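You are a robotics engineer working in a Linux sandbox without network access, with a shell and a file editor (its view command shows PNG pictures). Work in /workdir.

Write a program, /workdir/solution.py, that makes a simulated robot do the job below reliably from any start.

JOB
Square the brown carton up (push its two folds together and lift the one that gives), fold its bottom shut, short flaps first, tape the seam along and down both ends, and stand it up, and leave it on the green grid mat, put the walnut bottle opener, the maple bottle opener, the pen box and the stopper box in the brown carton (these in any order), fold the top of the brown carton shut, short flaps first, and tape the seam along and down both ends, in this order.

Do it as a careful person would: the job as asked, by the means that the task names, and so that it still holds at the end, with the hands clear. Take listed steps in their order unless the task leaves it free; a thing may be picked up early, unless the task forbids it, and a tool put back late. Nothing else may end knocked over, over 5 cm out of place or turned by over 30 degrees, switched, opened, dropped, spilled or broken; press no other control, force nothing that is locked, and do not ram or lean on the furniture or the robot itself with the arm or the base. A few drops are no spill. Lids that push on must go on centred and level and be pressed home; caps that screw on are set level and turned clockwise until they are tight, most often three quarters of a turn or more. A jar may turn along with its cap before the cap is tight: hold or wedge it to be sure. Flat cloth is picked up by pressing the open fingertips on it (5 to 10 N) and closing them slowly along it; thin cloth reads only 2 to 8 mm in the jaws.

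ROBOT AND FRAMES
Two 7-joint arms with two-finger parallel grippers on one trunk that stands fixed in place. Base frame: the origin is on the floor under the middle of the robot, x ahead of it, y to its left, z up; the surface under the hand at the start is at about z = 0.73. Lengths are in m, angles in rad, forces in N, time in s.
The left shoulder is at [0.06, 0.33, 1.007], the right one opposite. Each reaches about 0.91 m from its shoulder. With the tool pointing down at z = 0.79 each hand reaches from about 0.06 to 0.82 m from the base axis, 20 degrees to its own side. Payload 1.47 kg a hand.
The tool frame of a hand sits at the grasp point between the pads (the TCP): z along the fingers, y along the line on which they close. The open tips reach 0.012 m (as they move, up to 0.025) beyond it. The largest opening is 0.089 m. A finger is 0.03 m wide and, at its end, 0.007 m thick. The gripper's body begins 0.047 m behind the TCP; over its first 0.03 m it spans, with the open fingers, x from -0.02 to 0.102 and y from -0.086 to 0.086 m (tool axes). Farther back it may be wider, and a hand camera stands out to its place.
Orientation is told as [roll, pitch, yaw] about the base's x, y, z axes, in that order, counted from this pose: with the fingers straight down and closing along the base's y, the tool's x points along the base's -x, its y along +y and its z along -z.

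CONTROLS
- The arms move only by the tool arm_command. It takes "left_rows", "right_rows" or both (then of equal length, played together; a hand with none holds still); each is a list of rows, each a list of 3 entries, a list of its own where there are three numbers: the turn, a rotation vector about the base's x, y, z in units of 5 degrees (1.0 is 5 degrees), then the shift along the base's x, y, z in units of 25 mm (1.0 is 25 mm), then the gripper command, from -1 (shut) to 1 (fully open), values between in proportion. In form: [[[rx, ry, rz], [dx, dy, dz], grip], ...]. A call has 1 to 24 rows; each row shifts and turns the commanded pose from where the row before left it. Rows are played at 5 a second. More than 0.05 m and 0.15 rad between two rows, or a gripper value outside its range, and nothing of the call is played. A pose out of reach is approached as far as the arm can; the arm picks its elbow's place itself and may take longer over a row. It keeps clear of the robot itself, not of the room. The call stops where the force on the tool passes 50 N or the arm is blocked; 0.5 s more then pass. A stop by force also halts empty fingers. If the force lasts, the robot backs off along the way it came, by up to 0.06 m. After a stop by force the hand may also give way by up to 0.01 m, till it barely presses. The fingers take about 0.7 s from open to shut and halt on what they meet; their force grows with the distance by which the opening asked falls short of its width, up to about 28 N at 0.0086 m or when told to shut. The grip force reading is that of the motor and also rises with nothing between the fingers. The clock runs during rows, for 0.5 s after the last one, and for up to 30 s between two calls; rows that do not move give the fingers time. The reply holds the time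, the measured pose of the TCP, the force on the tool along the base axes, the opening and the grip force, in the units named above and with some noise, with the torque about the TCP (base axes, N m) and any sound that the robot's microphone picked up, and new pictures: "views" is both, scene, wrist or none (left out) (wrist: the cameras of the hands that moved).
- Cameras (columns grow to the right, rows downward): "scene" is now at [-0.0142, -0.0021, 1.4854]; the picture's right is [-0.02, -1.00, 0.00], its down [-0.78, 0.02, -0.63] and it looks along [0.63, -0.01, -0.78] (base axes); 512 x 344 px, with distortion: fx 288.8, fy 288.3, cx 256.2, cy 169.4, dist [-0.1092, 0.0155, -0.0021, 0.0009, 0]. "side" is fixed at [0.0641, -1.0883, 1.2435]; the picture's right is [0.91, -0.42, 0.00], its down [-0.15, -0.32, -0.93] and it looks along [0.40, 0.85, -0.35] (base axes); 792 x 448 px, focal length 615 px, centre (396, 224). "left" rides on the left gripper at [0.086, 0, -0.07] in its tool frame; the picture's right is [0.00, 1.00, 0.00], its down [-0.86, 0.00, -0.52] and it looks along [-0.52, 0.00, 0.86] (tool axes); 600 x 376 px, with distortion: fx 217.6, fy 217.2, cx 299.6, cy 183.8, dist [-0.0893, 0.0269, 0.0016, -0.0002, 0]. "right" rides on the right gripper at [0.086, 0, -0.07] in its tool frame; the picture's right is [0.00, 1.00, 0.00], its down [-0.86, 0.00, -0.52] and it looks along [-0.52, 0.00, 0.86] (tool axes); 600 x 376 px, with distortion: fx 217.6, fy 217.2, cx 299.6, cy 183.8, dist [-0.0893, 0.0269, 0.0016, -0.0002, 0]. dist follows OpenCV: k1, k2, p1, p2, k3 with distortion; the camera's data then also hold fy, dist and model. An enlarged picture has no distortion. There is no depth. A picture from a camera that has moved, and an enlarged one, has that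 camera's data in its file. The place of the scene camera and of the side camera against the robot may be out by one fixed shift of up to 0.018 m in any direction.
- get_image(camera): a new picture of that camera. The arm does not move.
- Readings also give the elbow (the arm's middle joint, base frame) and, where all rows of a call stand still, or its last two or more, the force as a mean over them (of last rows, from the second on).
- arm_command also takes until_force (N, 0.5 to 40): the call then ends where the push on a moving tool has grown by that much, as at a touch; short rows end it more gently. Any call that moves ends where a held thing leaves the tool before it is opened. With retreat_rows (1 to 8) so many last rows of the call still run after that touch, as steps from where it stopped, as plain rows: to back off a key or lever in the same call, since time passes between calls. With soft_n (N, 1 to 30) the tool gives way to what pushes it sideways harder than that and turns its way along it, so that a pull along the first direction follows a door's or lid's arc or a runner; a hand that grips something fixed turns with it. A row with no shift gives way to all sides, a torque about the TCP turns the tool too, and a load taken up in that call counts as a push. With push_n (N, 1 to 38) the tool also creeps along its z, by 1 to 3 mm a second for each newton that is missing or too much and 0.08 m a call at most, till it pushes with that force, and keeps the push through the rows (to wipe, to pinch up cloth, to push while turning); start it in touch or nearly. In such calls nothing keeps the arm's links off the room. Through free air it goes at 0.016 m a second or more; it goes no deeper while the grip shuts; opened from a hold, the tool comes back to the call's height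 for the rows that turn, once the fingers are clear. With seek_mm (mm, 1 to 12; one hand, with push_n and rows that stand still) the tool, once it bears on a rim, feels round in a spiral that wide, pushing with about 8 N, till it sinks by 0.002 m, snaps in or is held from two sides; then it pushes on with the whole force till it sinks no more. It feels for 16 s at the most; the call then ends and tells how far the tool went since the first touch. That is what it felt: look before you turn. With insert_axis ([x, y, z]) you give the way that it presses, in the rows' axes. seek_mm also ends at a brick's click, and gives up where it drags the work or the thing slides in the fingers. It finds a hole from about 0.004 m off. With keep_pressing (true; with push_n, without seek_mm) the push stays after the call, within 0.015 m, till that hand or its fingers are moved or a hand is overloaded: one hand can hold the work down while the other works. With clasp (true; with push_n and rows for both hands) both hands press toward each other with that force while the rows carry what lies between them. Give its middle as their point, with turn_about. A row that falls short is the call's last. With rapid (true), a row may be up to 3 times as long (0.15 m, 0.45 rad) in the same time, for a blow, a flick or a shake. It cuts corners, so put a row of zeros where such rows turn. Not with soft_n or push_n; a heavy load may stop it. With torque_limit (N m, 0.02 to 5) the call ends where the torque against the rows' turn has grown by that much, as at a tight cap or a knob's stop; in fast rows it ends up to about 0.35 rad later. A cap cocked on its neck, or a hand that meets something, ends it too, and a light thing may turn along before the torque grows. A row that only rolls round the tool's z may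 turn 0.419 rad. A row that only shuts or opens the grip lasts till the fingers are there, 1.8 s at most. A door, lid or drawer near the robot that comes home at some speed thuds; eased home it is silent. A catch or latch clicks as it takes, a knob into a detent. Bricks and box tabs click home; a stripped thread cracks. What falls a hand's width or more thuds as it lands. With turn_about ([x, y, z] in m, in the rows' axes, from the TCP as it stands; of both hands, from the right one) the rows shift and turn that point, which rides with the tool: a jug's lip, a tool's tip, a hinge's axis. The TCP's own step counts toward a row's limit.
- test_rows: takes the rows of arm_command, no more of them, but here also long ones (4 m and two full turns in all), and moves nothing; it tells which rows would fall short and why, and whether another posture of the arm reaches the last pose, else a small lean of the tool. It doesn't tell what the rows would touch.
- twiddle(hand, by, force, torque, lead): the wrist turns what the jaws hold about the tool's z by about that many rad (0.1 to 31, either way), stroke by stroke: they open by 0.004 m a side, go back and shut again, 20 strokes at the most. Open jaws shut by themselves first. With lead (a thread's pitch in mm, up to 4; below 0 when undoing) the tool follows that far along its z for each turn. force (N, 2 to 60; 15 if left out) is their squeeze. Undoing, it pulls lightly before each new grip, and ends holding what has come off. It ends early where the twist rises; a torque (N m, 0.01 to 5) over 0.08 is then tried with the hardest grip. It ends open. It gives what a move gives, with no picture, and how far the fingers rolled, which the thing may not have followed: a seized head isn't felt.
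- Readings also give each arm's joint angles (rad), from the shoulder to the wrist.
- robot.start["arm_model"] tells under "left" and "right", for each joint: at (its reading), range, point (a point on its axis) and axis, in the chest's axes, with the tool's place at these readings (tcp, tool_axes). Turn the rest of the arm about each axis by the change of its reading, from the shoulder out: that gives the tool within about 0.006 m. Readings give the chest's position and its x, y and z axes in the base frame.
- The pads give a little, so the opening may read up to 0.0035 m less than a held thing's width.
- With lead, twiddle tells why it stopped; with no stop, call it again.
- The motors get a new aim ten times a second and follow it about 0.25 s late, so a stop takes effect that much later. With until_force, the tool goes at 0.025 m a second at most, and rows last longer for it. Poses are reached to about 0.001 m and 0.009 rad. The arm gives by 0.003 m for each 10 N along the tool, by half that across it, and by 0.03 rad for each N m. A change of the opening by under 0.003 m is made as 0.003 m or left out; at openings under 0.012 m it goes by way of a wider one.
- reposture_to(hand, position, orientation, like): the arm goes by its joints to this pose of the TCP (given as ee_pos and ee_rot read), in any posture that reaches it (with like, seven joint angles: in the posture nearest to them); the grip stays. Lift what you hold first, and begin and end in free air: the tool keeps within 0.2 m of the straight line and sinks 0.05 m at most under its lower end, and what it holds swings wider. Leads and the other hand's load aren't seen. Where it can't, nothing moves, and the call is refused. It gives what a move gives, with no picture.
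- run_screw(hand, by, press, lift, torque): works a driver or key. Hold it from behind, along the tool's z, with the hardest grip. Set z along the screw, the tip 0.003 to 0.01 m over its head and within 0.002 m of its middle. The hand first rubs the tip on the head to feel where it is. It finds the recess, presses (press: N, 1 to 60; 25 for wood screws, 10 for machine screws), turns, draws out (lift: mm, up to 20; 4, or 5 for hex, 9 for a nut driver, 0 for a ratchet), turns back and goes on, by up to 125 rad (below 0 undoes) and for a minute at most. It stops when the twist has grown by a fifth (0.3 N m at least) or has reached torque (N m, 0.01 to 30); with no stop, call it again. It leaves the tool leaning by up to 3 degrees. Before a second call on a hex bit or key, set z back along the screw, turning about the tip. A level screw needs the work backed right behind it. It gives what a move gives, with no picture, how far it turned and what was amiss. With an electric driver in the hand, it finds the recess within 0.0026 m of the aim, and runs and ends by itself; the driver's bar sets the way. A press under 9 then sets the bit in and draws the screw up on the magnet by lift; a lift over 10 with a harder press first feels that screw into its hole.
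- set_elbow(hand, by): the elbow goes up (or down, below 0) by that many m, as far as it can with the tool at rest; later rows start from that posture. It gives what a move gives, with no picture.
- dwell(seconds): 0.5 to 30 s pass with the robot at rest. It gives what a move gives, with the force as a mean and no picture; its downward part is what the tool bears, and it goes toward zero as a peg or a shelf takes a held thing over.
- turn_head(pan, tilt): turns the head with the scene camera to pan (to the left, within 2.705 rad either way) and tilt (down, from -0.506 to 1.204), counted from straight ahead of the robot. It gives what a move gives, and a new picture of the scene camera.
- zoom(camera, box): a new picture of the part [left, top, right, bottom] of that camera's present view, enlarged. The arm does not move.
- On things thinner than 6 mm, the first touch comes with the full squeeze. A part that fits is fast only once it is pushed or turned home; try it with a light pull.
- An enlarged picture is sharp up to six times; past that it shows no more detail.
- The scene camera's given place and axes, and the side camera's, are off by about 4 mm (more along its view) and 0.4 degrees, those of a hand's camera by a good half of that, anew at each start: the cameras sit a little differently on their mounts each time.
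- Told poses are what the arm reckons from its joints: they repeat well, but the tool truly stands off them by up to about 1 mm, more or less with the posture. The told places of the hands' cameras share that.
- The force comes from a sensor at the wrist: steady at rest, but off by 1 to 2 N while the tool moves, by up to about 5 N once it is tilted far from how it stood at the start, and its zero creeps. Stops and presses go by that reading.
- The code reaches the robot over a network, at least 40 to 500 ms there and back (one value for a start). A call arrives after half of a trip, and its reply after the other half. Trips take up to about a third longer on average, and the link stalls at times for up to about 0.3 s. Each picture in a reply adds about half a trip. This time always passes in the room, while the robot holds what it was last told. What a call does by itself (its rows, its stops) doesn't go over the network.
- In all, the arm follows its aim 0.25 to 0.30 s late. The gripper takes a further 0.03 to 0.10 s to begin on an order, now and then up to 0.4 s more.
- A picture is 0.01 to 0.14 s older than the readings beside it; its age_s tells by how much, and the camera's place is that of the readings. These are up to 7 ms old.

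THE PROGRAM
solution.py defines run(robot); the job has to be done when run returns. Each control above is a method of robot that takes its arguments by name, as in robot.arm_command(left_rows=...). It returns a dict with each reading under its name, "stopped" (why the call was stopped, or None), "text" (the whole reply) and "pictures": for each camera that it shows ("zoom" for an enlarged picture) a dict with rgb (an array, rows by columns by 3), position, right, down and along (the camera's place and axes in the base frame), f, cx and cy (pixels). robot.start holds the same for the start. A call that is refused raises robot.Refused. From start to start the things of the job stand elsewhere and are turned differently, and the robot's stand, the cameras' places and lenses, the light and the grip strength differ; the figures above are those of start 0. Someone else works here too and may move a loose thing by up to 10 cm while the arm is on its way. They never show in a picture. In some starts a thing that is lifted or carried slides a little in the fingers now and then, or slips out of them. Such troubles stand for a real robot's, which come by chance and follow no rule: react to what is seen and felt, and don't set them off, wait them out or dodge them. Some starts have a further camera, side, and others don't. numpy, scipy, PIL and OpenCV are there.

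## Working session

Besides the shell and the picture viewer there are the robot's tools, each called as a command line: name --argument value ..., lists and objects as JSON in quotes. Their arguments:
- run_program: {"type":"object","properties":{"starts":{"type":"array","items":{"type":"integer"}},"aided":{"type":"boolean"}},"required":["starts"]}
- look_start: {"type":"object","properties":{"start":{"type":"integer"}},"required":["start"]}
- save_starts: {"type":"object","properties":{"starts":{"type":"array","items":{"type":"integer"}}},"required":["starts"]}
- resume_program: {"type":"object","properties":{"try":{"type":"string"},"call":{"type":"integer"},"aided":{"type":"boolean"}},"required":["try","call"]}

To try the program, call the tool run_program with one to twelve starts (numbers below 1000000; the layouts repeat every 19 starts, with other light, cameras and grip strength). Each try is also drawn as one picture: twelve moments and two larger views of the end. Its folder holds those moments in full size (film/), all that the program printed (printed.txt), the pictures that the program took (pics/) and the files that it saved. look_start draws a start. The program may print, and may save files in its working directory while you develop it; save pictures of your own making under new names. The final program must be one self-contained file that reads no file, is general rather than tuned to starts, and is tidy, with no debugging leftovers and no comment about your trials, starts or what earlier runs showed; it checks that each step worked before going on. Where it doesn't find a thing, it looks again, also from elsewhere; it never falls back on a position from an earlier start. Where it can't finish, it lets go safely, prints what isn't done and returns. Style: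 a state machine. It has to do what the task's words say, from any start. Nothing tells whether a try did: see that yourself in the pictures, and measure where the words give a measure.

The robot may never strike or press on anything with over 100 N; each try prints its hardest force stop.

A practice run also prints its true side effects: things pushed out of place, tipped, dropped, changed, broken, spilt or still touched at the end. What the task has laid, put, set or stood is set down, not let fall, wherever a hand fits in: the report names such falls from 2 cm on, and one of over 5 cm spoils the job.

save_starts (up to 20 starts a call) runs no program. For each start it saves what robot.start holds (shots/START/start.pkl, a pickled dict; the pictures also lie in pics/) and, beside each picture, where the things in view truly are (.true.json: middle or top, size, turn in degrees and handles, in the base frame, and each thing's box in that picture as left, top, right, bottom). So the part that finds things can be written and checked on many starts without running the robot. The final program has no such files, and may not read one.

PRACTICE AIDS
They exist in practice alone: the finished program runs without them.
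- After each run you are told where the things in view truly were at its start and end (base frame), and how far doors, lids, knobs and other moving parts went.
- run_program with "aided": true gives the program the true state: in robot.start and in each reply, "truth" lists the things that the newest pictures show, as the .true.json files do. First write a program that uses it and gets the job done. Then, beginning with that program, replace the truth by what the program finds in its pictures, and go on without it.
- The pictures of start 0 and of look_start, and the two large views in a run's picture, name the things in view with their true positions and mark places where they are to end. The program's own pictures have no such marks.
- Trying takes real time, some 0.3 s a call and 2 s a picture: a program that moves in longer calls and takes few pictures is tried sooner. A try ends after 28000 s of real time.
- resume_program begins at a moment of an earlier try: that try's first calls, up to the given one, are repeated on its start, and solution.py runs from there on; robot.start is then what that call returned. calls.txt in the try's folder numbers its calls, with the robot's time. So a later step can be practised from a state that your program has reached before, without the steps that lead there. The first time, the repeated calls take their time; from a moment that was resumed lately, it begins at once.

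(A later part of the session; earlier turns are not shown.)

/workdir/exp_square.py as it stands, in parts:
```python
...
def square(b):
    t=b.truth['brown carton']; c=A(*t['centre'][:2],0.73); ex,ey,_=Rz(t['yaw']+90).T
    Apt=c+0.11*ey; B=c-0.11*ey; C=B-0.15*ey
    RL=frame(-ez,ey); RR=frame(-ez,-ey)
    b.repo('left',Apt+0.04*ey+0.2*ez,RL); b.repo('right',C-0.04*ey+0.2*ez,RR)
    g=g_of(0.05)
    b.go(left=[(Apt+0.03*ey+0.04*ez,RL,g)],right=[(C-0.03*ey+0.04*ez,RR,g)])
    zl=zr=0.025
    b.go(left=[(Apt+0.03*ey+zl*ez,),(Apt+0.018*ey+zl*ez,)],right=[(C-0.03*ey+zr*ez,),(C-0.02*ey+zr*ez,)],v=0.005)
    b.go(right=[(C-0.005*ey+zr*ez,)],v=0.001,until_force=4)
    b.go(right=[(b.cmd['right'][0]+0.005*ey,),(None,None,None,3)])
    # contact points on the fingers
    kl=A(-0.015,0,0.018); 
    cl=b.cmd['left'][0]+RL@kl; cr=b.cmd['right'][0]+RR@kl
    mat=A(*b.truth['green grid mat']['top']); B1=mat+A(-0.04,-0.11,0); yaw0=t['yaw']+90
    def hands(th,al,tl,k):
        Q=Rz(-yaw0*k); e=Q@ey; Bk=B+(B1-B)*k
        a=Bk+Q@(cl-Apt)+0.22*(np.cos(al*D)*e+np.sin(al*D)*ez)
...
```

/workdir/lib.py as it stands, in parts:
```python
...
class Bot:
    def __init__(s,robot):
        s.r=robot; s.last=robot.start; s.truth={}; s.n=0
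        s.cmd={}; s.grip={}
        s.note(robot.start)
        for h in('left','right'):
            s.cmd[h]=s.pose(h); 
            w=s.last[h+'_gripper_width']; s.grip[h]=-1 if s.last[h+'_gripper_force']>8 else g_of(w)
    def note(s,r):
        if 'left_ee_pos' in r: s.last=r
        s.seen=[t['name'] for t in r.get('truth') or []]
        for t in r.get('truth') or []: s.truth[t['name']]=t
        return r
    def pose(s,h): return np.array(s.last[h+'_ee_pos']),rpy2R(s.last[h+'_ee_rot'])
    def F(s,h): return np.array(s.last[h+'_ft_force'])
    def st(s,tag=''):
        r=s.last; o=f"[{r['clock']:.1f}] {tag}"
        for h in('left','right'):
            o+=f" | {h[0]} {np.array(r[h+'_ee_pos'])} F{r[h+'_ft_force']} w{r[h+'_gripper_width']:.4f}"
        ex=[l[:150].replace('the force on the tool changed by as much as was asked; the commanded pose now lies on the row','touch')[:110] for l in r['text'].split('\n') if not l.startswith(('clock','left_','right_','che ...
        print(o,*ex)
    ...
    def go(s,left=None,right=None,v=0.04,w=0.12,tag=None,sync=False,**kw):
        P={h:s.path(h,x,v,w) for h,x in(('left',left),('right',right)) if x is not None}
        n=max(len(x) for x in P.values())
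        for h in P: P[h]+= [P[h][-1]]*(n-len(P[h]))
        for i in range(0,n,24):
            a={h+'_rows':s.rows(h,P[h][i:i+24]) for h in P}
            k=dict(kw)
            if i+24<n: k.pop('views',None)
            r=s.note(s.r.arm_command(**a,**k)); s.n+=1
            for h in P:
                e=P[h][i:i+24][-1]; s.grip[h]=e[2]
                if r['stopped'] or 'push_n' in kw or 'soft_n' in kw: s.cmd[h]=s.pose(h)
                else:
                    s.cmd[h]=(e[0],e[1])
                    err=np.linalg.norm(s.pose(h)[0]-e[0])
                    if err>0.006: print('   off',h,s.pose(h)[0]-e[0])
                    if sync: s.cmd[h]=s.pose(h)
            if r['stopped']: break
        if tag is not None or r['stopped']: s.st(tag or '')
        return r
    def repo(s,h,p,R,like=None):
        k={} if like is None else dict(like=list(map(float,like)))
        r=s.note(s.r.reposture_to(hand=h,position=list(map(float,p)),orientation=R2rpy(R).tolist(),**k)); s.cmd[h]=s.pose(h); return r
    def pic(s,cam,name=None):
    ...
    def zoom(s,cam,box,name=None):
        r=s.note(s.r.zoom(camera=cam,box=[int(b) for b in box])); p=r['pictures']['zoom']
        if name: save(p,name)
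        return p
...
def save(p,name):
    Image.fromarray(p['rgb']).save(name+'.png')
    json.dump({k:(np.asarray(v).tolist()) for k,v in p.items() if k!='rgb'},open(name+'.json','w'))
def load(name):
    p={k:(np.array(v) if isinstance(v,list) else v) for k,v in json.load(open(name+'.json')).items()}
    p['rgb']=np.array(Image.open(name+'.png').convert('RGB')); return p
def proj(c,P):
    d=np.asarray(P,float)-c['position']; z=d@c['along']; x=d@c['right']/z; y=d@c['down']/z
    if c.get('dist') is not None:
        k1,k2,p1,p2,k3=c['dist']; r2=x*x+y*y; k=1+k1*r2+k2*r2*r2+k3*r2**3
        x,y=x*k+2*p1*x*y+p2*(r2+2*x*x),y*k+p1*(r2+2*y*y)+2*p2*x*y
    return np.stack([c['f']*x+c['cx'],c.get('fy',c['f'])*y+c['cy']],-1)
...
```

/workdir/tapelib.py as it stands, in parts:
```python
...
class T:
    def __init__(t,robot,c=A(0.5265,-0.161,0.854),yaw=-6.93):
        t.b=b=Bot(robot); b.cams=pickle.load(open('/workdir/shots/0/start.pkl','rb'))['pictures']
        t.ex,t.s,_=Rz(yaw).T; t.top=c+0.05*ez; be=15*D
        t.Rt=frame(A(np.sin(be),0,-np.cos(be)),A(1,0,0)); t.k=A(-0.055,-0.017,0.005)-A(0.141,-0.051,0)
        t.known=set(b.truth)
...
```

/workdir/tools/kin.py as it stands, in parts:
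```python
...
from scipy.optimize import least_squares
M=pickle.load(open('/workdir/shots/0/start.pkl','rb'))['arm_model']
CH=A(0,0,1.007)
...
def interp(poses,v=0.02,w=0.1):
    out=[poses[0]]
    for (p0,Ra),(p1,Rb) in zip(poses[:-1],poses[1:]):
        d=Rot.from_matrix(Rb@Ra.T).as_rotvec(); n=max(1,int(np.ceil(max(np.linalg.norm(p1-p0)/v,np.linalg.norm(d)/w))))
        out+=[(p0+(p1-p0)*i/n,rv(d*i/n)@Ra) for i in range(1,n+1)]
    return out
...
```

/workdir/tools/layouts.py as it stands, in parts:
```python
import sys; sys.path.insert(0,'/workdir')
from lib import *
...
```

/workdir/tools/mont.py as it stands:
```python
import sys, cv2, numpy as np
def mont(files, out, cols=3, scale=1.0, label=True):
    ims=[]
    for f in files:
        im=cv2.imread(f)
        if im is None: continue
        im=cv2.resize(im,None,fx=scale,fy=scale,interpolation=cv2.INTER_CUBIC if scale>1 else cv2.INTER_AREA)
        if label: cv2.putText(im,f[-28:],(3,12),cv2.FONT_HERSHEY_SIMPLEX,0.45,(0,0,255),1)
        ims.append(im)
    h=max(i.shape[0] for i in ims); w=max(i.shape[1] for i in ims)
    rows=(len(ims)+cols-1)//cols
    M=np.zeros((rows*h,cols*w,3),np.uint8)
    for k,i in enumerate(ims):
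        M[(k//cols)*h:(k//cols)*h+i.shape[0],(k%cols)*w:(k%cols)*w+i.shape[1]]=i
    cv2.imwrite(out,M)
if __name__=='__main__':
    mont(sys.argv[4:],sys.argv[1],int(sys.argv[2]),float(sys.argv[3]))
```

run_program --starts '[2]' --aided true

```text
start 2: the program ran to its end; ended at 206 s after 103 calls; force stops 0; side effects: none; picture: runs/029_start2/film.png
truly, at the start (base frame, m): brown carton middle [0.638, -0.185, 0.732], turned -90.0 degrees; green grid mat top [0.638, -0.26, 0.73], turned -90.0 degrees; walnut bottle opener middle [0.573, 0.005, 0.741], turned -90.0 degrees; brown carton inside top [0.596, -0.185, 0.808], turned -90.0 degrees; maple bottle opener middle [0.601, 0.136, 0.741], turned 178.0 degrees; pen box middle [0.745, 0.128, 0.743], turned 96.0 degrees; stopper box middle [0.705, -0.003, 0.749], turned 33.0 degrees; brown carton left bottom flap middle [0.556, -0.15, 0.738], turned to 0.0 degrees (shut 90.0, open 0.0); brown carton front bottom flap middle [0.552, -0.185, 0.732], turned to 0.0 degrees (shut 90.0, open 0.0); brown carton back bottom flap middle [0.552, -0.335, 0.741], turned to 0.0 degrees (shut 90.0, open 0.0); brown carton right bottom flap middle [0.556, -0.37, 0.734], turned to -0.0 degrees (shut 90.0, open 0.0); brown carton left wall middle [0.638, -0.15, 0.738], turned to 2.0 degrees (shut 90.0, open 0.0); brown carton back wall middle [0.638, -0.335, 0.741], turned to 178.0 degrees (shut 90.0, open 0.0); brown carton right wall middle [0.638, -0.37, 0.734], turned to 2.0 degrees (shut 90.0, open 0.0); brown carton left top flap middle [0.72, -0.15, 0.738], turned to 0.0 degrees (shut 90.0, open 0.0); brown carton front top flap middle [0.724, -0.185, 0.732], turned to 0.0 degrees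 (shut 90.0, open 0.0)
truly, at the end (base frame, m): brown carton middle [0.638, -0.185, 0.732], turned -90.0 degrees; green grid mat top [0.638, -0.26, 0.73], turned -90.0 degrees; walnut bottle opener middle [0.573, 0.005, 0.741], turned -90.0 degrees; brown carton inside top [0.596, -0.185, 0.808], turned -90.0 degrees; maple bottle opener middle [0.601, 0.136, 0.741], turned 178.0 degrees; pen box middle [0.745, 0.128, 0.743], turned 96.0 degrees; stopper box middle [0.705, -0.003, 0.749], turned 33.0 degrees; brown carton back bottom flap middle [0.552, -0.335, 0.741], turned to 0.0 degrees (shut 90.0, open 0.0); brown carton right bottom flap middle [0.556, -0.37, 0.734], turned to -0.0 degrees (shut 90.0, open 0.0); brown carton back wall middle [0.638, -0.335, 0.741], turned to 178.0 degrees (shut 90.0, open 0.0); brown carton right wall middle [0.638, -0.37, 0.734], turned to 2.0 degrees (shut 90.0, open 0.0); brown carton back top flap middle [0.724, -0.335, 0.741], turned to 0.0 degrees (shut 90.0, open 0.0); brown carton right top flap middle [0.72, -0.37, 0.734], turned to -0.0 degrees (shut 90.0, open 0.0); red tape gun middle [0.662, -0.573, 0.759], turned 5.0 degrees; brown carton front bottom flap middle [0.552, -0.185, 0.732], turned to 0.0 degrees (shut 90.0, open 0.0); brown carton left bottom flap middle [0.556, -0.15, 0.738], turned to 0.0 degrees (shut 90.0, open 0.0)
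truly, parts that move: brown carton left bottom flap turns from 90 (shut) to 0 (open) degrees: 0 at the start, 0 to 0 on the way, 0 at the end; brown carton front bottom flap turns from 90 (shut) to 0 (open) degrees: 0 at the start, 0 to 0 on the way, 0 at the end; brown carton back bottom flap turns from 90 (shut) to 0 (open) degrees: 0 at the start, 0 to 0 on the way, 0 at the end; brown carton right bottom flap turns from 90 (shut) to 0 (open) degrees: -0 at the start, -0 to -0 on the way, -0 at the end; brown carton left wall turns from 90 (shut) to 0 (open) degrees: 2 at the start, 2 to 2 on the way, 2 at the end; brown carton back wall turns from 90 (shut) to 0 (open) degrees: 178 at the start, 178 to 178 on the way, 178 at the end; brown carton right wall turns from 90 (shut) to 0 (open) degrees: 2 at the start, 2 to 2 on the way, 2 at the end; brown carton left top flap turns from 90 (shut) to 0 (open) degrees: 0 at the start, 0 to 0 on the way, 0 at the end
.04564784361250049
35 0.006966968777553782 0.013858765972303538
== [ 0.595 -0.17   0.826] 15
R0 [-2.35 -0.41  1.84  2.2   2.13  1.16  1.46] [ 0.19 -0.27  1.27]
R1 [-1.27 -1.53  2.    1.42  2.46 -0.58  0.94] [ 0.02 -0.04  1.  ]
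L [ 0.58  0.79  0.23  1.36 -0.33  0.74 -0.39] [0.26 0.19 1.18] [[0.125, 0.145], [0.125, 0.085], [0.119, 0.083], [0.114, 0.071]]
down 0.1342354538444543
55 0.08513869772843113 0.045087948640587294
35 0.018832601644473493 0.01337541675753573
== [ 0.53  -0.11   0.904] 15
R0 [-1.31 -0.44  0.91  2.41  2.02  1.01  1.63] [ 0.07 -0.23  1.29]
R1 [-1.38 -1.18  2.39  1.26  2.06 -0.96  0.9 ] [ 0.04 -0.04  1.08]
L [ 0.39  0.4   0.41  1.77 -0.33  0.73 -0.36] [0.2  0.25 1.26] [[0.05, 0.145], [0.05, 0.087], [0.05, 0.084], [0.05, 0.071]]
down 0.06157325196318885
55 0.07125377926450613 0.045752358350743705
35 0.017990381814530956 0.013981357382969614
== [ 0.53  -0.11   0.826] 15
R0 [-1.56 -0.33  1.2   2.48  2.16  1.04  1.38] [ 0.11 -0.25  1.29]
R1 [-1.33 -1.46  2.18  1.13  2.4  -0.87  0.85] [ 0.03 -0.03  1.01]
L [ 0.38  0.53  0.41  1.83 -0.48  0.57 -0.25] [0.23 0.24 1.24] [[0.07, 0.143], [0.071, 0.086], [0.071, 0.083], [0.07, 0.071]]
down 0.09424891314899164
55 0.08477476251891344 0.04751895520975524
35 0.0182358566795469 0.01575150299703043
== [ 0.565 -0.17   0.904] 0
R0 [-1.21 -0.53  0.75  2.52  2.12  0.86  1.63] [ 0.05 -0.21  1.28]
   off right [-0.0004 -0.0132  0.0206]
R1 [-1.89 -1.4   2.55  0.49  2.15 -1.22  0.48] [ 0.18 -0.06  1.01]
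L [ 0.47  0.65  0.4   1.4  -0.3   0.85 -0.66] [0.24 0.22 1.21] [[0.146, 0.144], [0.128, 0.085], [0.103, 0.083], [0.085, 0.078]]
   off right [-0.0005 -0.0131  0.0211]
down 0.11588263665008705
   off right [-0.0009 -0.013   0.021 ]
55 0.05125055685607071 0.04753960494142476
   off right [-0.0006  0.0145 -0.0033]
35 0.027229290531711768 0.015822000826524074
   off right [-0.0001  0.0145 -0.0035]
== [ 0.53  -0.11   0.904] 0
R0 [-0.83 -0.68  0.57  2.66  2.18  0.67  1.65] [-0.02 -0.2   1.26]
   off right [-0.0001 -0.0415  0.0149]
   off right [ 0.     -0.0554  0.0375]
R1 [-1.83 -1.37  2.47  0.45  2.3  -1.26  0.54] [ 0.17 -0.05  1.02]
L [ 0.34  0.41  0.44  1.77 -0.23  0.71 -0.71] [0.21 0.26 1.26] [[0.114, 0.143], [0.109, 0.086], [0.1, 0.084], [0.075, 0.078]]
   off right [-0.0012 -0.0545  0.0376]
down 0.10208588991697697
   off right [-0.001  -0.0487  0.0286]
55 0.037668768741065804 0.047431503902393646
   off right [-0.0006 -0.0024 -0.0115]
35 0.03779752940674793 0.01580559700034867
   off right [-0.0004 -0.0013 -0.011 ]
```

```bash
cd /workdir
mkdir -p src; cat > src/a_base.py <<'E'
"""Squares, tapes, fills and closes a carton with two arms and a tape gun."""
import cv2
import numpy as np
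from scipy.spatial.transform import Rotation

DEG = np.pi / 180
EX, EY, EZ = np.eye(3)
HANDS = ('left', 'right')
SIDE = {'left': 1, 'right': -1}
HAND_DOWN = np.diag([-1.0, 1.0, -1.0])
WIDEST = 0.089
TABLE = 0.73

# The carton, between the middles of its boards.
HALF_LONG, HALF_WIDE, HALF_HIGH, FLAP, BOARD = 0.1118, 0.077, 0.048, 0.076, 0.0036
WORK_YAW = 15
MAT_HALF = (0.15, 0.225)

# The tape gun in its own frame: x from the handle to the nose, z up as it lies.
GUN_HEIGHT = 0.029
GUN_GRASP = np.array([-0.055, -0.017, 0.005])
GUN_ROLLER = np.array([0.141, -0.051, 0.0])
ROLLER_RADIUS = 0.012


class Trouble(Exception):
    """A step did not go as planned."""


# ---------------------------------------------------------------- geometry

def vec(*numbers):
    return np.array(numbers, float)


def unit(v):
    return np.asarray(v, float) / np.linalg.norm(v)


def sin(degrees):
    return np.sin(degrees * DEG)


def cos(degrees):
    return np.cos(degrees * DEG)


def turn(axis, degrees):
    return Rotation.from_rotvec(np.asarray(axis, float) * degrees * DEG).as_matrix()


def turn_vector(rotation):
    return Rotation.from_matrix(rotation).as_rotvec()


def tool(along, camera):
    """The hand's axes, with its fingers along one direction and its camera toward another."""
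    z = unit(along)
    x = unit(camera - z * (camera @ z))
    return np.column_stack([x, np.cross(z, x), z])


def leaning(camera, toward, degrees):
    """A hand that points down, with its wrist leaning toward a level direction."""
    return turn(unit(np.cross(EZ, toward)), degrees) @ tool(-EZ, camera)


def tip_reach(width):
    """How far the fingertips stand beyond the TCP at an opening."""
    return np.interp(width, [0, 0.03, 0.05, 0.07, WIDEST], [0.025, 0.025, 0.023, 0.019, 0.012])


class Place:
    """A level frame: where a thing is and how it is turned."""

    def __init__(self, x, y, z, yaw, shear=90.0):
        self.point, self.yaw, self.shear = vec(x, y, z), yaw, shear
        self.axes = turn(EZ, yaw)
        self.ex, self.ey, _ = self.axes.T

    def at(self, x, y, z):
        return self.point + self.axes @ vec(x, y, z)


# ---------------------------------------------------------------- motion

class Aim:
    """A waypoint of a hand; what is left out stays as it is."""

    def __init__(self, point=None, axes=None, width=None, rows=1):
        self.point, self.axes, self.width, self.rows = point, axes, width, rows


class Arms:
    """Keeps the commanded poses of the hands and turns waypoints into rows."""

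    def __init__(self, robot):
        self.robot = robot
        self.reading = robot.start
        self.point, self.axes = {}, {}
        self.opening = {hand: self.width(hand) for hand in HANDS}
        for hand in HANDS:
            self.sync(hand)

    def pose(self, hand):
        turned = Rotation.from_euler('xyz', self.reading[hand + '_ee_rot']).as_matrix()
        return np.array(self.reading[hand + '_ee_pos']), turned @ HAND_DOWN

    def force(self, hand):
        return np.array(self.reading[hand + '_ft_force'])

    def width(self, hand):
        return self.reading[hand + '_gripper_width']

    def joints(self, hand):
        return np.array(self.reading[hand + '_joint angles'])

    def sync(self, hand):
        self.point[hand], self.axes[hand] = self.pose(hand)

    def _rows(self, paths, step, swing):
        """Cuts the paths into rows; each row comes with the state that it ends in."""
        state = {hand: (self.point[hand], self.axes[hand], self.opening[hand]) for hand in paths}
        rows = {hand: [] for hand in paths}
        for index in range(max(map(len, paths.values()))):
            legs, count = {}, 1
            for hand, path in paths.items():
                aim = path[index] if index < len(path) else Aim()
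                point, axes, width = state[hand]
                shift = np.zeros(3) if aim.point is None else aim.point - point
                twist = np.zeros(3) if aim.axes is None else turn_vector(aim.axes @ axes.T)
                legs[hand] = shift, twist, width if aim.width is None else aim.width
                length = max(np.linalg.norm(shift) / step, np.linalg.norm(twist) / swing)
                count = max(count, aim.rows, int(np.ceil(length - 1e-6)))
            for hand, (shift, twist, width) in legs.items():
                grip = float(np.clip(2 * width / WIDEST - 1, -1, 1))
                row = [(twist / count / (5 * DEG)).tolist(), (shift / count / 0.025).tolist(), grip]
                for _ in range(count):
                    point, axes, _ = state[hand]
                    state[hand] = point + shift / count, turn(twist, 1 / count / DEG) @ axes, width
                    rows[hand].append((row, state[hand]))
        return rows

    def move(self, step=0.04, swing=0.12, rest=0, touch=None, **paths):
        """Runs each named hand through its waypoints. Tells whether a touch ended the move."""
        paths = {hand: list(path) for hand, path in paths.items()}
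        if rest:
            longest = max(map(len, paths.values()))
            for path in paths.values():
                path += [Aim()] * (longest - len(path)) + [Aim(rows=rest)]
        rows = self._rows(paths, step, swing)
        options = {} if touch is None else {'until_force': touch}
        for first in range(0, max(map(len, rows.values())), 24):
            part = {hand: rows[hand][first:first + 24] for hand in rows}
            try:
                self.reading = self.robot.arm_command(
                    **{hand + '_rows': [row for row, _ in part[hand]] for hand in part}, **options)
            except self.robot.Refused as refusal:
                raise Trouble(f'a move was refused: {refusal}')
            for hand in part:
                self.point[hand], self.axes[hand], self.opening[hand] = part[hand][-1][1]
            if self.reading['stopped']:
                for hand in HANDS:
                    self.sync(hand)
                if touch is not None:
                    return True
                raise Trouble(f"a move was stopped: {self.reading['stopped']}")
            for hand in part:
                self._check_arrival(hand)
        return False

    def _check_arrival(self, hand):
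        slack = 0.005 + 0.0004 * np.linalg.norm(self.force(hand))
        miss = np.linalg.norm(self.pose(hand)[0] - self.point[hand])
        if miss > slack:
            self.sync(hand)
            if miss > 0.03:
                raise Trouble(f'the {hand} hand fell short by {miss:.3f} m')

    def go(self, hand, *path, **options):
        return self.move(**{hand: path}, **options)

    def shift(self, hand, by, **options):
        return self.go(hand, Aim(self.point[hand] + by), **options)

    def swing_to(self, hand, point, axes, like):
        """Goes by the joints to a pose in free air, in the posture nearest to the given one."""
        angles = Rotation.from_matrix(axes @ HAND_DOWN).as_euler('xyz')
        try:
            self.reading = self.robot.reposture_to(
                hand=hand, position=point.tolist(), orientation=angles.tolist(), like=[float(q) for q in like])
        except self.robot.Refused as refusal:
            raise Trouble(f'a change of posture was refused: {refusal}')
        self.sync(hand)
        if self.reading['stopped']:
            raise Trouble(f"a change of posture was stopped: {self.reading['stopped']}")

    def press(self, hand, way, newtons, free, stiffness, most):
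        """Creeps along a direction till the push over the free reading is as asked. Returns the way gone."""
        gone = 0.0
        for _ in range(14):
            lack = newtons + (self.force(hand) - free) @ way
            if abs(lack) < 0.12 * newtons:
                return gone
            step = np.clip(lack / stiffness, -0.004, 0.004)
            gone += step
            if gone > most:
                break
            self.shift(hand, step * way, rest=2)
        raise Trouble(f'the {hand} hand found nothing to press on')
E
cat > src/d_job.py <<'E'


# ---------------------------------------------------------------- the job

POSTURE = {
    'park': {'left': [-0.3, 0.0, 0.0, 2.1, 0.0, 1.0, -0.6], 'right': [0.3, 0.0, 0.0, 2.1, 0.0, 1.0, 0.6]},
    'fold': {'left': [0.5, 0.6, 0.1, 1.6, 0.0, 0.9, 2.2], 'right': [0.0, 0.4, 0.0, 1.9, 0.0, 0.9, -1.5]},
    'upend': [0.87, 0.18, 0.22, 2.35, -2.35, 0.72, 1.31],
    'pinch': {'left': [0.3, 0.6, 0.3, 1.3, 0.0, 0.9, 0.8], 'right': [0.0, 0.4, 0.0, 1.5, 0.0, 1.1, 0.0]},
    'gun': [0.0, 0.3, 0.0, 1.8, 0.0, 0.3, 0.0],
    'tape': [-1.9, -0.4, 1.5, 2.4, 2.2, 1.1, 1.4],
    'clasp': {'left': [1.17, 0.86, -1.04, 1.94, 1.96, 1.58, 0.86], 'right': [0.12, 1.07, -0.98, 1.42, 1.54, 2.12, 0.61]},
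}
PARK = {'left': vec(0.36, 0.52, 1.12), 'right': vec(0.36, -0.56, 1.12)}


class Job:
    """The state machine: each state is a method that returns the name of the next one."""

    def __init__(self, robot):
        self.robot = robot
        self.arms = Arms(robot)
        self.eyes = Eyes(robot, self.arms)
        self.mat = self.work = self.box = self.gun_home = None
        self.goods = {}
        self.upright = False

    def park(self, hand):
        self.arms.swing_to(hand, PARK[hand], tool(-EZ, EX), POSTURE['park'][hand])

    # -- looking round

    def survey(self):
        for hand in HANDS:
            self.park(hand)
        self.mat, self.goods, self.gun_home = self.eyes.table()
        return 'square'

    def goods_edge(self):
        """The y of the goods' rightmost corner."""
        return min(corner[1] for name, place in self.goods.items() for corner in outline(place, GOODS[name]))

    # -- squaring

    def square(self):
        arms, mat = self.arms, self.mat.point
        flat = self.eyes.flat_carton()
        fold = {'left': flat.at(0, 0.11, 0), 'right': flat.at(0, -0.26, 0)}
        out = {hand: SIDE[hand] * flat.ey for hand in HANDS}
        for hand in HANDS:
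            arms.swing_to(hand, fold[hand] + 0.02 * out[hand] + 0.17 * EZ, tool(-EZ, out[hand]), POSTURE['fold'][hand])
        arms.move(**{hand: [Aim(fold[hand] + 0.021 * out[hand] + 0.09 * EZ, width=0.05)] for hand in HANDS})
        arms.move(step=0.012, **{hand: [Aim(fold[hand] + 0.021 * out[hand] + 0.025 * EZ)] for hand in HANDS})
        arms.shift('left', -0.003 * out['left'])
        if not arms.shift('right', -0.026 * out['right'], step=0.001, touch=4):
            raise Trouble('the folds were not where they were seen')
        arms.shift('right', -0.005 * out['right'], rest=2)

        contact = vec(-0.015, 0, 0.018)
        axes = dict(arms.axes)
        offset = {hand: arms.point[hand] + axes[hand] @ contact - fold[hand] for hand in HANDS}
        corner = flat.at(0, -0.11, 0)
        stage = vec(np.clip(0.54, mat[0] - 0.08, mat[0] + 0.02),
                    min(self.goods_edge() - 0.065, max(0.0, mat[1] + 0.11)) - 0.22, TABLE)

        def hold(opened, raised, lean, carried):
            """Both hands at the folds, with the carton opened and its front wall raised about their corner."""
            yaw = turn(EZ, -flat.yaw * carried)
            along, pivot = yaw @ flat.ey, corner + (stage - corner) * carried
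            left = pivot + yaw @ offset['left'] + 0.22 * (cos(raised) * along + sin(raised) * EZ)
            right = pivot + yaw @ offset['right'] + 0.15 * (sin(opened - raised) * EZ - cos(opened - raised) * along)
            left_axes, right_axes = turn(np.cross(EZ, along), lean) @ yaw @ axes['left'], yaw @ axes['right']
            return Aim(left - left_axes @ contact, left_axes), Aim(right - right_axes @ contact, right_axes)

        keys = vec([0, 0, 0, 0], [30, 30, 4, 0], [38, 38, 6, 0.1], [60, 40, 10, 0.6], [90, 45, 10, 1],
                   [115, 52, 10, 1], [105, 42, 14, 1], [98, 25, 22, 1], [95, 8, 24, 1])
        for begin, end in zip(keys, keys[1:]):
            count = int(np.abs((end - begin) * [1, 1, 1, 40]).max() / 2.5) + 1
            left, right = zip(*(hold(*key) for key in np.linspace(begin, end, count + 1)[1:]))
            arms.move(left=left, right=right)
        arms.shift('right', -0.06 * EY, step=0.004)
        arms.shift('left', 0.025 * EY, step=0.003)
        arms.move(left=[Aim(arms.point['left'] + vec(0, 0.03, 0.12)), Aim(arms.point['left'] + vec(-0.05, 0.12, 0.25))],
                  right=[Aim(arms.point['right'] + vec(0, -0.03, 0.08)), Aim(arms.point['right'] + vec(0, -0.1, 0.15))])
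        self.park('right')
        self.box = Place(stage[0], stage[1] + 0.11, TABLE, 0, 60)
        return 'upend'

    def upend(self):
        """Takes the lying carton by its upper bottom flap and stands it on its top flaps."""
        arms = self.arms
        box = self.eyes.lying_carton(self.box)
        hinge = box.at(-HALF_HIGH, 0.02 - HALF_WIDE * cos(box.shear), 0.15 * sin(box.shear) + 0.005)

        def pitched(degrees):
            return box.axes @ turn(EY, degrees) @ turn(EZ, -35) @ tool(EX, -EY)

        flap = hinge + box.axes @ vec(-0.064, 0, 0.003)
        raised = hinge + box.axes @ turn(EY, 25) @ vec(-0.064, 0, 0)
        ahead = pitched(25)[:, 2]
        arms.swing_to('left', flap - 0.08 * ahead + 0.05 * EZ, pitched(25), POSTURE['upend'])
        arms.go('left', Aim(flap - 0.06 * ahead, width=0.08), Aim(flap), step=0.02)
        arms.go('left', *(Aim(flap + (raised - flap) * k, width=0.08 * (1 - k), rows=2) for k in (0.25, 0.5, 0.75, 1)),
                rest=4)
        x = 0.06 + max(0.0, self.mat.point[0] - 0.06 - box.point[0])
        y = 0.04 - HALF_WIDE * cos(box.shear)
        arms.go('left', Aim(raised + 0.02 * box.ex + 0.07 * EZ, pitched(45)), Aim(box.at(x - 0.02, y, 0.27), pitched(80)),
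                Aim(box.at(x + 0.005, y, 0.27), pitched(100)), step=0.01, swing=0.05)
        arms.go('left', Aim(box.at(x + 0.005, y, 0.245)), Aim(box.at(x, y, 0.234), pitched(90)), step=0.005, swing=0.05)
        arms.go('left', Aim(width=0.04, rows=4), Aim(box.at(x, y + 0.05, 0.30)), Aim(box.at(x - 0.05, y + 0.25, 0.33)), step=0.025)
        centre = box.at(x - HALF_WIDE * sin(box.shear), y - 0.02, HALF_HIGH + FLAP)
        self.box = Place(*centre, box.yaw, box.shear)
        return 'overfold'

    def overfold(self):
        """Bends the upright creases past square, so that they stay so, and sets the carton at the work place."""
        arms, mat = self.arms, self.mat.point
        box = self.eyes.standing_carton(self.box)

        def hold(place, lift):
            axes = turn(EZ, place.shear - 90) @ tool(-EZ, place.ex)
            return {hand: Aim(place.at(0, SIDE[hand] * HALF_LONG, 0.101 + lift), axes) for hand in HANDS}

        for hand, aim in hold(box, 0.085).items():
            arms.swing_to(hand, aim.point, aim.axes, POSTURE['pinch'][hand])
        arms.move(step=0.02, **{hand: [Aim(width=0.05, rows=2), aim, Aim(width=0, rows=5)] for hand, aim in hold(box, 0).items()})
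        work = Place(np.clip(0.55, mat[0] - 0.04, mat[0] + 0.04),
                     np.clip(-0.15, mat[1] - 0.04, min(mat[1] + 0.09, self.goods_edge() - 0.145)), box.point[2], WORK_YAW)
        keys = [hold(box, 0.01)] + [hold(Place(*box.point, box.yaw, shear), 0.01) for shear in (140, 90)]
        keys += [hold(Place(*(box.point + (work.point - box.point) * k), box.yaw + (work.yaw - box.yaw) * k), 0.01)
                 for k in np.linspace(0.2, 1, 5)]
        arms.move(step=0.015, swing=0.06, **{hand: [key[hand] for key in keys] for hand in HANDS})
        arms.move(step=0.005, **{hand: [aim, Aim(width=0.04, rows=4)] for hand, aim in hold(work, 0).items()})
        arms.move(step=0.02, **{hand: [aim] for hand, aim in hold(work, 0.06).items()})
        self.work = self.box = work
        return 'short_flaps'

    # -- flaps

    def short_flaps(self):
        """Folds both short flaps against each other; the right hand's open fingers end holding both down."""
        arms = self.arms
        box = self.box = self.eyes.standing_carton(self.box)

        def on_flap(side, x, angle, radius, gap):
            """A point over the outer face of a short flap."""
            gap += BOARD / 2
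            return box.at(x, side * (HALF_LONG - radius * sin(angle) + gap * cos(angle)),
                          HALF_HIGH - 0.004 + radius * cos(angle) + gap * sin(angle))

        def left(angle, radius=0.0, gap=0.0):
            axes = leaning(box.ey, box.ey, np.interp(angle, [40, 90], [20, 38]))
            radius += np.interp(angle, [55, 90], [0.058, 0.045])
            under = 0.03 * max(0.0, sin(angle - 52 - np.interp(angle, [40, 90], [18, 0]))) * 0
            return Aim(on_flap(1, -0.012, angle, radius, gap + under) - axes @ vec(-0.015, 0, 0.025), axes, 0)

        def right(angle, radius=0.0, gap=0.0):
            radius += np.interp(angle, [55, 90], [0.060, 0.0673])
            tip = on_flap(-1, np.interp(angle, [30, 70], [0.025, 0.04]), angle, radius, gap)
            return Aim(tip + WIDEST / 2 * box.ey + tip_reach(WIDEST) * EZ, tool(-EZ, box.ex), WIDEST)

        arms.move(left=[Aim(box.at(-0.012, HALF_LONG + 0.07, 0.19)), left(0, 0.04, 0.02)], right=[right(0, 0.05, 0.015)])
        arms.move(left=[left(0, 0, 0.015)], right=[right(0, 0, 0.015)], step=0.02)
        both = np.linspace(0, 55, 12)
        arms.move(left=[left(a) for a in both], right=[right(a) for a in both])
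        arms.go('left', *(left(a) for a in np.linspace(60, 93, 8)))
        arms.go('right', *(right(a) for a in np.linspace(60, 93, 8)), rest=2)
        arms.go('left', Aim(arms.point['left'] + 0.02 * EZ + 0.01 * box.ey), Aim(box.at(-0.012, HALF_LONG + 0.06, 0.15)), step=0.02)
        return 'long_flaps'

    def crease(self, hand, angle, back=0.0, width=None):
        """A hand at the end of a long flap: the left hand takes the near one, the right hand the far one."""
        side, box = SIDE[hand], self.box
        roll = turn(box.ey, side * angle)
        axes = roll @ leaning(side * box.ey, side * box.ey, 50)
        point = box.at(-side * HALF_WIDE, side * 0.102, HALF_HIGH) + roll @ (0.064 * EZ)
        return Aim(point - back * axes[:, 2], axes, width)

    def long_flaps(self):
        """Creases each long flap with a pinch, then shuts both with the left hand's fingers astride the seam."""
        arms, box = self.arms, self.box
        for hand in HANDS:
            if hand == 'right':
                arms.go(hand, Aim(arms.point[hand] + 0.11 * EZ), self.crease(hand, 0, 0.1, 0.04), step=0.03)
            arms.go(hand, self.crease(hand, 0, 0.06, 0.04), self.crease(hand, 0), Aim(width=0, rows=4), step=0.02)
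            arms.go(hand, *(self.crease(hand, angle) for angle in np.linspace(5, 68, 14)))
        arms.move(**{hand: [self.crease(hand, angle) for angle in np.linspace(63, 40, 5)] for hand in HANDS})
        arms.move(step=0.02, **{hand: [Aim(width=0.03, rows=3), self.crease(hand, 40, 0.08)] for hand in HANDS})
        arms.move(**{hand: [Aim(box.at(0, SIDE[hand] * 0.24, 0.2), leaning(box.ex, SIDE[hand] * box.ey, 20))] for hand in HANDS})
        return 'shut'

    def shut(self):
        arms = self.arms
        box = self.box = self.eyes.standing_carton(self.box)
        axes = leaning(-box.ey, box.ey, 40)

        def astride(angle, lift=0.0):
            width = min(WIDEST, 2 * (HALF_WIDE - 0.057 * sin(angle) + BOARD / 2 * cos(angle)))
            tips = box.at(0, 0.075, HALF_HIGH + 0.057 * cos(angle) + BOARD / 2 * sin(angle) + lift)
            return Aim(tips - axes @ vec(-0.015, 0, tip_reach(width)), axes, width)

        arms.go('left', Aim(box.at(0, 0.2, 0.2), axes, WIDEST), astride(36, 0.04), rest=2)
        free = arms.force('left')
        arms.go('left', astride(36), *(astride(angle) for angle in np.linspace(40, 90, 13)), step=0.015, rest=2)
        arms.press('left', -EZ, 15, free, 4000, 0.008)
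        return 'take_gun'

    # -- tape

    def gun_grasp(self, gun, lift=0.0, width=None):
        return Aim(gun.at(*GUN_GRASP) + lift * EZ, gun.axes @ GUN_HOLD, width)

    def roller(self, along, over, tilt):
        """The right hand's pose that puts the roller at a place in the seam's plane, with the handle leaning ahead."""
        box = self.box
        gun = turn(-box.ex, tilt) @ np.column_stack([-EZ, -box.ey, -box.ex])
        point = box.at(0, along, HALF_HIGH + BOARD / 2 + over)
        return Aim(point + gun @ (GUN_GRASP - GUN_ROLLER), gun @ GUN_HOLD)

    def take_gun(self):
        arms = self.arms
        above = self.gun_grasp(self.gun_home, 0.16)
        arms.go('right', Aim(vec(above.point[0] - 0.05, min(above.point[1], self.box.point[1] - 0.28), 1.05)))
        arms.swing_to('right', above.point, above.axes, POSTURE['gun'])
        gun = self.eyes.gun(self.gun_home)
        arms.go('right', self.gun_grasp(gun, 0.05, 0.05), self.gun_grasp(gun), Aim(width=0, rows=5), step=0.02)
        arms.go('right', self.gun_grasp(gun, 0.1), step=0.02)
        return 'first_end'

    def first_end(self):
        arms, box = self.arms, self.box
        wall = -(HALF_LONG + BOARD / 2 + ROLLER_RADIUS)
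        ready = self.roller(wall - 0.08, 0.06, -30)
        arms.go('right', Aim(vec(0.5, ready.point[1] - 0.03, max(1.05, ready.point[2]))))
        arms.swing_to('right', ready.point, ready.axes, POSTURE['tape'])
        arms.go('right', self.roller(wall - 0.03, -0.03, -40), step=0.03)
        arms.go('right', self.roller(wall - 0.008, -0.048, -40), step=0.01, rest=3)
        free = arms.force('right')
        pressed = wall - 0.008 + arms.press('right', box.ey, 4.6, free, 900, 0.03)
        edge = pressed - 0.006
        arms.go('right', self.roller(edge + 0.004, -0.002, -25), self.roller(edge + 0.0025, 0.008, -20),
                self.roller(edge + 0.0055, 0.016, -10), self.roller(edge + 0.02, 0.016, 10), step=0.004, rest=3)
        self.free = arms.force('right')
        self.over = 0.016 - arms.press('right', -EZ, 5.5, self.free, 3300, 0.012)
        self.edge = edge
        arms.go('right', self.roller(-0.04, self.over, 10), step=0.005)
        return 'seam'

    def seam(self):
        arms, box = self.arms, self.box
        arms.shift('left', 0.025 * EZ, step=0.005)
        arms.go('left', Aim(box.at(0, 0.25, 0.17)), Aim(vec(0.55, 0.33, 1.2), leaning(-box.ey, box.ey, 10), 0.045))
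        far = self.edge + 2 * (HALF_LONG + BOARD / 2 + ROLLER_RADIUS)
        path = [self.roller(along, self.over - 0.002 * sin(tilt) ** 2, tilt)
                for along, tilt in zip(np.linspace(-0.04, far - 0.022, 16), np.linspace(10, 70, 16))]
        arms.go('right', *path[1:], step=0.005, rest=2)
        self.far = far
        return 'last_end'

    def last_end(self):
        arms, box, far = self.arms, self.box, self.far
        axes = turn(box.ey, -12) @ leaning(-box.ey, box.ey, 12)
        tips = box.at(0, 0.0, HALF_HIGH + BOARD / 2) - axes @ vec(0, 0, 0.030)
        arms.go('left', Aim(box.at(0, 0.2, 0.31), axes), Aim(box.at(0, 0.07, 0.21)), Aim(tips + 0.05 * EZ), Aim(tips + 0.004 * EZ), rest=3)
        arms.press('left', -EZ, 14, arms.force('left'), 3300, 0.015)
        return 'stop'
E
cat > src/b_things.py <<'E'


GUN_HOLD = tool(vec(sin(15), 0, -cos(15)), EX)
GOODS = {
    'stopper box': (0.095, 0.044, 0.038),
    'walnut bottle opener': (0.128, 0.048, 0.022),
    'maple bottle opener': (0.128, 0.048, 0.022),
    'pen box': (0.15, 0.04, 0.026),
}


def outline(place, size):
    return [place.at(i * size[0] / 2, j * size[1] / 2, 0) for i, j in ((1, 1), (-1, 1), (-1, -1), (1, -1))]
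E
cat > src/c_eyes.py <<'E'


class Eyes:
    pass
E
cat > tools/build.py <<'E'
import glob
open('/workdir/main.py','w').write(''.join(open(f).read() for f in sorted(glob.glob('/workdir/src/*.py'))))
E
cat > dev.py <<'E'
"""development harness: logging, truth, state save/restore"""
import sys,os,pickle,json,time,traceback; sys.path.insert(0,'/workdir')
import numpy as np, main as M, lib
from main import *
np.set_printoptions(precision=4,suppress=True,linewidth=220)
CAMS=pickle.load(open('/workdir/shots/0/start.pkl','rb'))
LO,HI=np.array(CAMS['arm_model']['left']['range']).T
class Spy:
    """wraps the robot: counts calls, keeps the truth, logs"""
    def __init__(s,robot,n0=0):
        s._r=robot; s.start=robot.start; s.Refused=robot.Refused; s.n=n0; s.truth={}; s.seen=set(); s.last=robot.start; s.note(robot.start); s.verbose=True; s.log=open('log.txt','w')
    def note(s,r):
        if r.get('truth'): s.seen={t['name'] for t in r['truth']}
        for t in r.get('truth') or []: s.truth[t['name']]=t
        if 'left_ee_pos' in r: s.last=r
    def ang(s):
        T=s.truth
        if 'brown carton' not in T: return ''
        a=' '.join(''.join(w[0] for w in n.split()[2:])[:2]+'%d'%t['now']+('' if n in s.seen else '?') for n,t in sorted(T.items()) if 'now' in t and t['now'] and not n.endswith(('back wall','right wall')))
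        c=T['brown carton']; return a+' c%s y%s t%s'%(c['centre'],c['yaw'],c['tilt'])+('' if 'brown carton' in s.seen else '?')
    def __getattr__(s,name):
        f=getattr(s._r,name)
        def call(**k):
            s.n+=1
            try: r=f(**k)
            except s.Refused as e:
                print(s.n,name,'REFUSED',e,file=s.log,flush=True); raise
            s.note(r)
            if name in('arm_command','reposture_to','set_elbow'):
                fr=sys._getframe(1)
                while fr.f_back and not isinstance(fr.f_locals.get('self'),M.Job) and fr.f_code.co_filename.endswith('main.py'): fr=fr.f_back
                o=f"{s.n} {fr.f_code.co_name}:{fr.f_lineno} t{r['clock']:.0f}"
                for h in HANDS:
                    if h+'_rows' in k or k.get('hand')==h or np.linalg.norm(r[h+'_ft_force'])>6:
                        q=np.array(r[h+'_joint angles']); m=np.minimum(q-LO,HI-q)
                        o+=f" {h[0].upper()}{np.round(r[h+'_ee_pos'],3).tolist()} F{np.round(r[h+'_ft_force'],1).tolist()} w{r[h+'_gripper_width']*1000:.0f}".replace(', ',' ')
                        if m.min()<0.25: o+=f' !J{m.argmin()+1}={q[m.argmin()]:.2f}'
                        if name=='reposture_to' and k.get('hand')==h: o+=' q'+str(np.round(q,1).tolist()).replace(', ',' ')
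                ex=[l[:110] for l in r['text'].split('\n') if l and not l.startswith(('clock','left_','right_','chest','head','left joints','right joints'))]
                print(o,s.ang(),*ex,file=s.log,flush=True)
            return r
        return call
def tplace(t,flip=False):
    yaw=t['yaw']+(90 if t['size'][1]>t['size'][0] else 0)
    return Place(*t['centre'],yaw)
class TruthEyes:
    def __init__(s,robot,arms): s.r=robot; s.arms=arms
    def look(s,name=None):
        p=s.r.get_image(camera='scene')['pictures']['scene']; return s.r.truth
    def table(s):
        T=s.look()
        return Place(*T['green grid mat']['top'],0),{n:tplace(T[n]) for n in GOODS},Place(*T['red tape gun']['centre'],T['red tape gun']['yaw'])
    def flat_carton(s):
        t=s.r.truth['brown carton']; return Place(*t['centre'][:2],TABLE,t['yaw']+90)
    def lying_carton(s,guess):
        T=s.look(); t=T['brown carton']; return Place(*t['centre'][:2],TABLE,t['yaw']+90,T['brown carton left wall']['now'])
    def standing_carton(s,guess,**k):
        T=s.look(); l,r=(np.array(T[f'brown carton {h} wall']['centre']) for h in HANDS)
        if (l-r)[1]<0: l,r=r,l
        d=l-r; c=(l+r)/2
        return Place(*c,np.degrees(np.arctan2(d[1],d[0]))-90,T['brown carton left wall']['now'])
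    def gun(s,guess):
        s.r.get_image(camera='right'); t=s.r.truth['red tape gun']; return Place(*t['centre'],t['yaw'])
    def good(s,name,guess):
        s.r.get_image(camera='left'); return tplace(s.r.truth[name])
def snap(job,name,pt=None,rad=0.2,cam='side'):
    pt=job.box.point+0.04*EZ if pt is None else pt
    c=CAMS['pictures'][cam]; u=lib.proj(c,pt); d=(pt-c['position'])@c['along']; k=c['f']*rad/d; H,W=c['rgb'].shape[:2]
    try: lib.save(job.robot.zoom(camera=cam,box=[int(b) for b in(max(0,u[0]-k*W/H),max(0,u[1]-k),min(W,u[0]+k*W/H),min(H,u[1]+k))])['pictures']['zoom'],name)
    except job.robot.Refused: pass
SKIP=('robot','arms','eyes')
def drive(robot,resume=None,state='survey',until='stop',truth=True,snaps=True,after=None):
    mem=pickle.load(open(resume,'rb')) if resume else None
    spy=Spy(robot,mem['n'] if mem else 0)
    if truth: M.Eyes=TruthEyes
    if mem: spy.start=dict(mem['start'],**{k:v for k,v in robot.start.items() if k!='pictures'}); spy.start.update({k:v for k,v in mem['reading'].items() if k not in robot.start})
    job=M.Job(spy)
    if mem:
        job.__dict__.update(mem['job']); job.arms.point,job.arms.axes,job.arms.opening=mem['arms']; state=mem['state']; spy.truth={**mem['truth'],**spy.truth}
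        job.eyes.__dict__.update(mem.get('eyes',{}))
    t0=time.time()
    try:
        while state not in(until,'stop'):
            pickle.dump(dict(n=spy.n,state=state,job={k:v for k,v in job.__dict__.items() if k not in SKIP},arms=(job.arms.point,job.arms.axes,job.arms.opening),truth=spy.truth,
                eyes={k:v for k,v in job.eyes.__dict__.items() if k not in('robot','r','arms')},
                reading={k:v for k,v in job.arms.reading.items() if k!='pictures'},start={k:v for k,v in spy.start.items() if k!='pictures'}),open(f'm{spy.n:03d}_{state}.pkl','wb'))
            print(f'{spy.n}:{state}',end=' '); print('==',state,file=spy.log)
            old=state; state=getattr(job,state)()
            if snaps and job.box is not None: snap(job,f's{spy.n:03d}_{old}')
        if after: after(job)
    except Trouble as e:
        print('TROUBLE',e); print('TROUBLE',e,file=spy.log); snap(job,'s999',job.mat.point+0.15*EZ,0.3)
    except Exception: traceback.print_exc(file=sys.stdout)
    spy.log.close(); print('real',round(time.time()-t0))
    return job
E
python3 tools/build.py; cat > solution.py <<'E'
import sys; sys.path.insert(0,'/workdir')
from dev import *
def run(robot): drive(robot)
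E
python3 -c "import dev"
```

```text
(no output)
```

run_program --starts '[0]' --aided true

```text
start 0: the program ran to its end; ended at 8 s after 3 calls; force stops 0; side effects: none; picture: runs/030_start0/film.png
truly, at the start (base frame, m): brown carton middle [0.532, -0.108, 0.732], turned -69.0 degrees; green grid mat top [0.588, -0.16, 0.73], turned -90.0 degrees; walnut bottle opener middle [0.511, 0.105, 0.741], turned 102.0 degrees; brown carton inside top [0.493, -0.123, 0.808], turned -69.0 degrees; maple bottle opener middle [0.489, 0.262, 0.741], turned -11.0 degrees; pen box middle [0.639, 0.276, 0.743], turned 44.0 degrees; stopper box middle [0.688, 0.111, 0.749], turned 45.0 degrees; brown carton back bottom flap middle [0.506, -0.279, 0.741], turned to 0.0 degrees (shut 90.0, open 0.0); brown carton right bottom flap middle [0.522, -0.31, 0.734], turned to -0.0 degrees (shut 90.0, open 0.0); brown carton back wall middle [0.586, -0.247, 0.741], turned to 178.0 degrees (shut 90.0, open 0.0); brown carton front bottom flap middle [0.452, -0.139, 0.732], turned to 0.0 degrees (shut 90.0, open 0.0); brown carton left bottom flap middle [0.443, -0.105, 0.738], turned to 0.0 degrees (shut 90.0, open 0.0); brown carton right wall middle [0.599, -0.28, 0.734], turned to 2.0 degrees (shut 90.0, open 0.0); brown carton left wall middle [0.52, -0.075, 0.738], turned to 2.0 degrees (shut 90.0, open 0.0); brown carton back top flap middle [0.667, -0.216, 0.741], turned to 0.0 degrees (shut 90.0, open 0.0); brown carton right top flap middle [0.676, -0.25, 0.734], turned to -0.0 degrees (shut 90.0, open 0.0)
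truly, at the end (base frame, m): brown carton middle [0.532, -0.108, 0.732], turned -69.0 degrees; green grid mat top [0.588, -0.16, 0.73], turned -90.0 degrees; walnut bottle opener middle [0.511, 0.105, 0.741], turned 102.0 degrees; brown carton inside top [0.493, -0.123, 0.808], turned -69.0 degrees; maple bottle opener middle [0.489, 0.262, 0.741], turned -11.0 degrees; pen box middle [0.639, 0.276, 0.743], turned 44.0 degrees; stopper box middle [0.688, 0.111, 0.749], turned 45.0 degrees
truly, parts that move: brown carton back bottom flap turns from 90 (shut) to 0 (open) degrees: 0 at the start, 0 to 0 on the way, 0 at the end; brown carton right bottom flap turns from 90 (shut) to 0 (open) degrees: -0 at the start, -0 to -0 on the way, -0 at the end; brown carton back wall turns from 90 (shut) to 0 (open) degrees: 178 at the start, 178 to 178 on the way, 178 at the end; brown carton front bottom flap turns from 90 (shut) to 0 (open) degrees: 0 at the start, 0 to 0 on the way, 0 at the end; brown carton left bottom flap turns from 90 (shut) to 0 (open) degrees: 0 at the start, 0 to 0 on the way, 0 at the end; brown carton right wall turns from 90 (shut) to 0 (open) degrees: 2 at the start, 2 to 2 on the way, 2 at the end; brown carton left wall turns from 90 (shut) to 0 (open) degrees: 2 at the start, 2 to 2 on the way, 2 at the end; brown carton back top flap turns from 90 (shut) to 0 (open) degrees: 0 at the start, 0 to 0 on the way, 0 at the end
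0:survey Traceback (most recent call last):
  File "/workdir/dev.py", line 88, in drive
    old=state; state=getattr(job,state)()
                     ~~~~~~~~~~~~~~~~~~^^
  File "/workdir/main.py", line 263, in survey
    self.mat, self.goods, self.gun_home = self.eyes.table()
                                          ~~~~~~~~~~~~~~~^^
  File "/workdir/dev.py", line 52, in table
    return Place(*T['green grid mat']['top'],0),{n:tplace(T[n]) for n in GOODS},Place(*T['red tape gun']['centre'],T['red tape gun']['yaw'])
                                                                                       ~^^^^^^^^^^^^^^^^
KeyError: 'red tape gun'
real 4
```

```bash
cd /workdir; d=$(ls -d runs/* | tail -1); cut -c1-230 $d/log.txt; tail -3 $d/calls.txt | cut -c1-150
```

```text
== survey
1 park:256 t3 L[0.36 0.52 1.12] F[0.1 0.2 0.5] w89 q[-0.6 -0.4 0.0 2.0 0.0 1.5 -0.6] lw2 c[0.532, -0.108, 0.732] y-69.0 t0
2 park:256 t7 R[0.36 -0.56 1.12] F[-0.4 0.0 -0.2] w89 q[0.5 -0.6 -0.8 1.9 -0.4 1.6 -0.2] lw2? c[0.532, -0.108, 0.732] y-69.0 t0
1 3.3 s reposture_to
2 7.0 s reposture_to
3 7.4 s get_image
```

```bash
cd /workdir; ls runs/030_start0 runs/030_start0/pics
```

```text
runs/030_start0:
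calls.txt
film
film.png
log.txt
m000_survey.pkl
pics
printed.txt
solution.py

runs/030_start0/pics:
000_left.json
000_left.png
000_right.json
000_right.png
000_scene.json
000_scene.png
000_side.json
000_side.png
004_scene.json
004_scene.png
```

```bash
cd /workdir; python3 tools/mont.py tmp/m.png 1 2 runs/030_start0/pics/*scene.png
```

```text
(no output)
```

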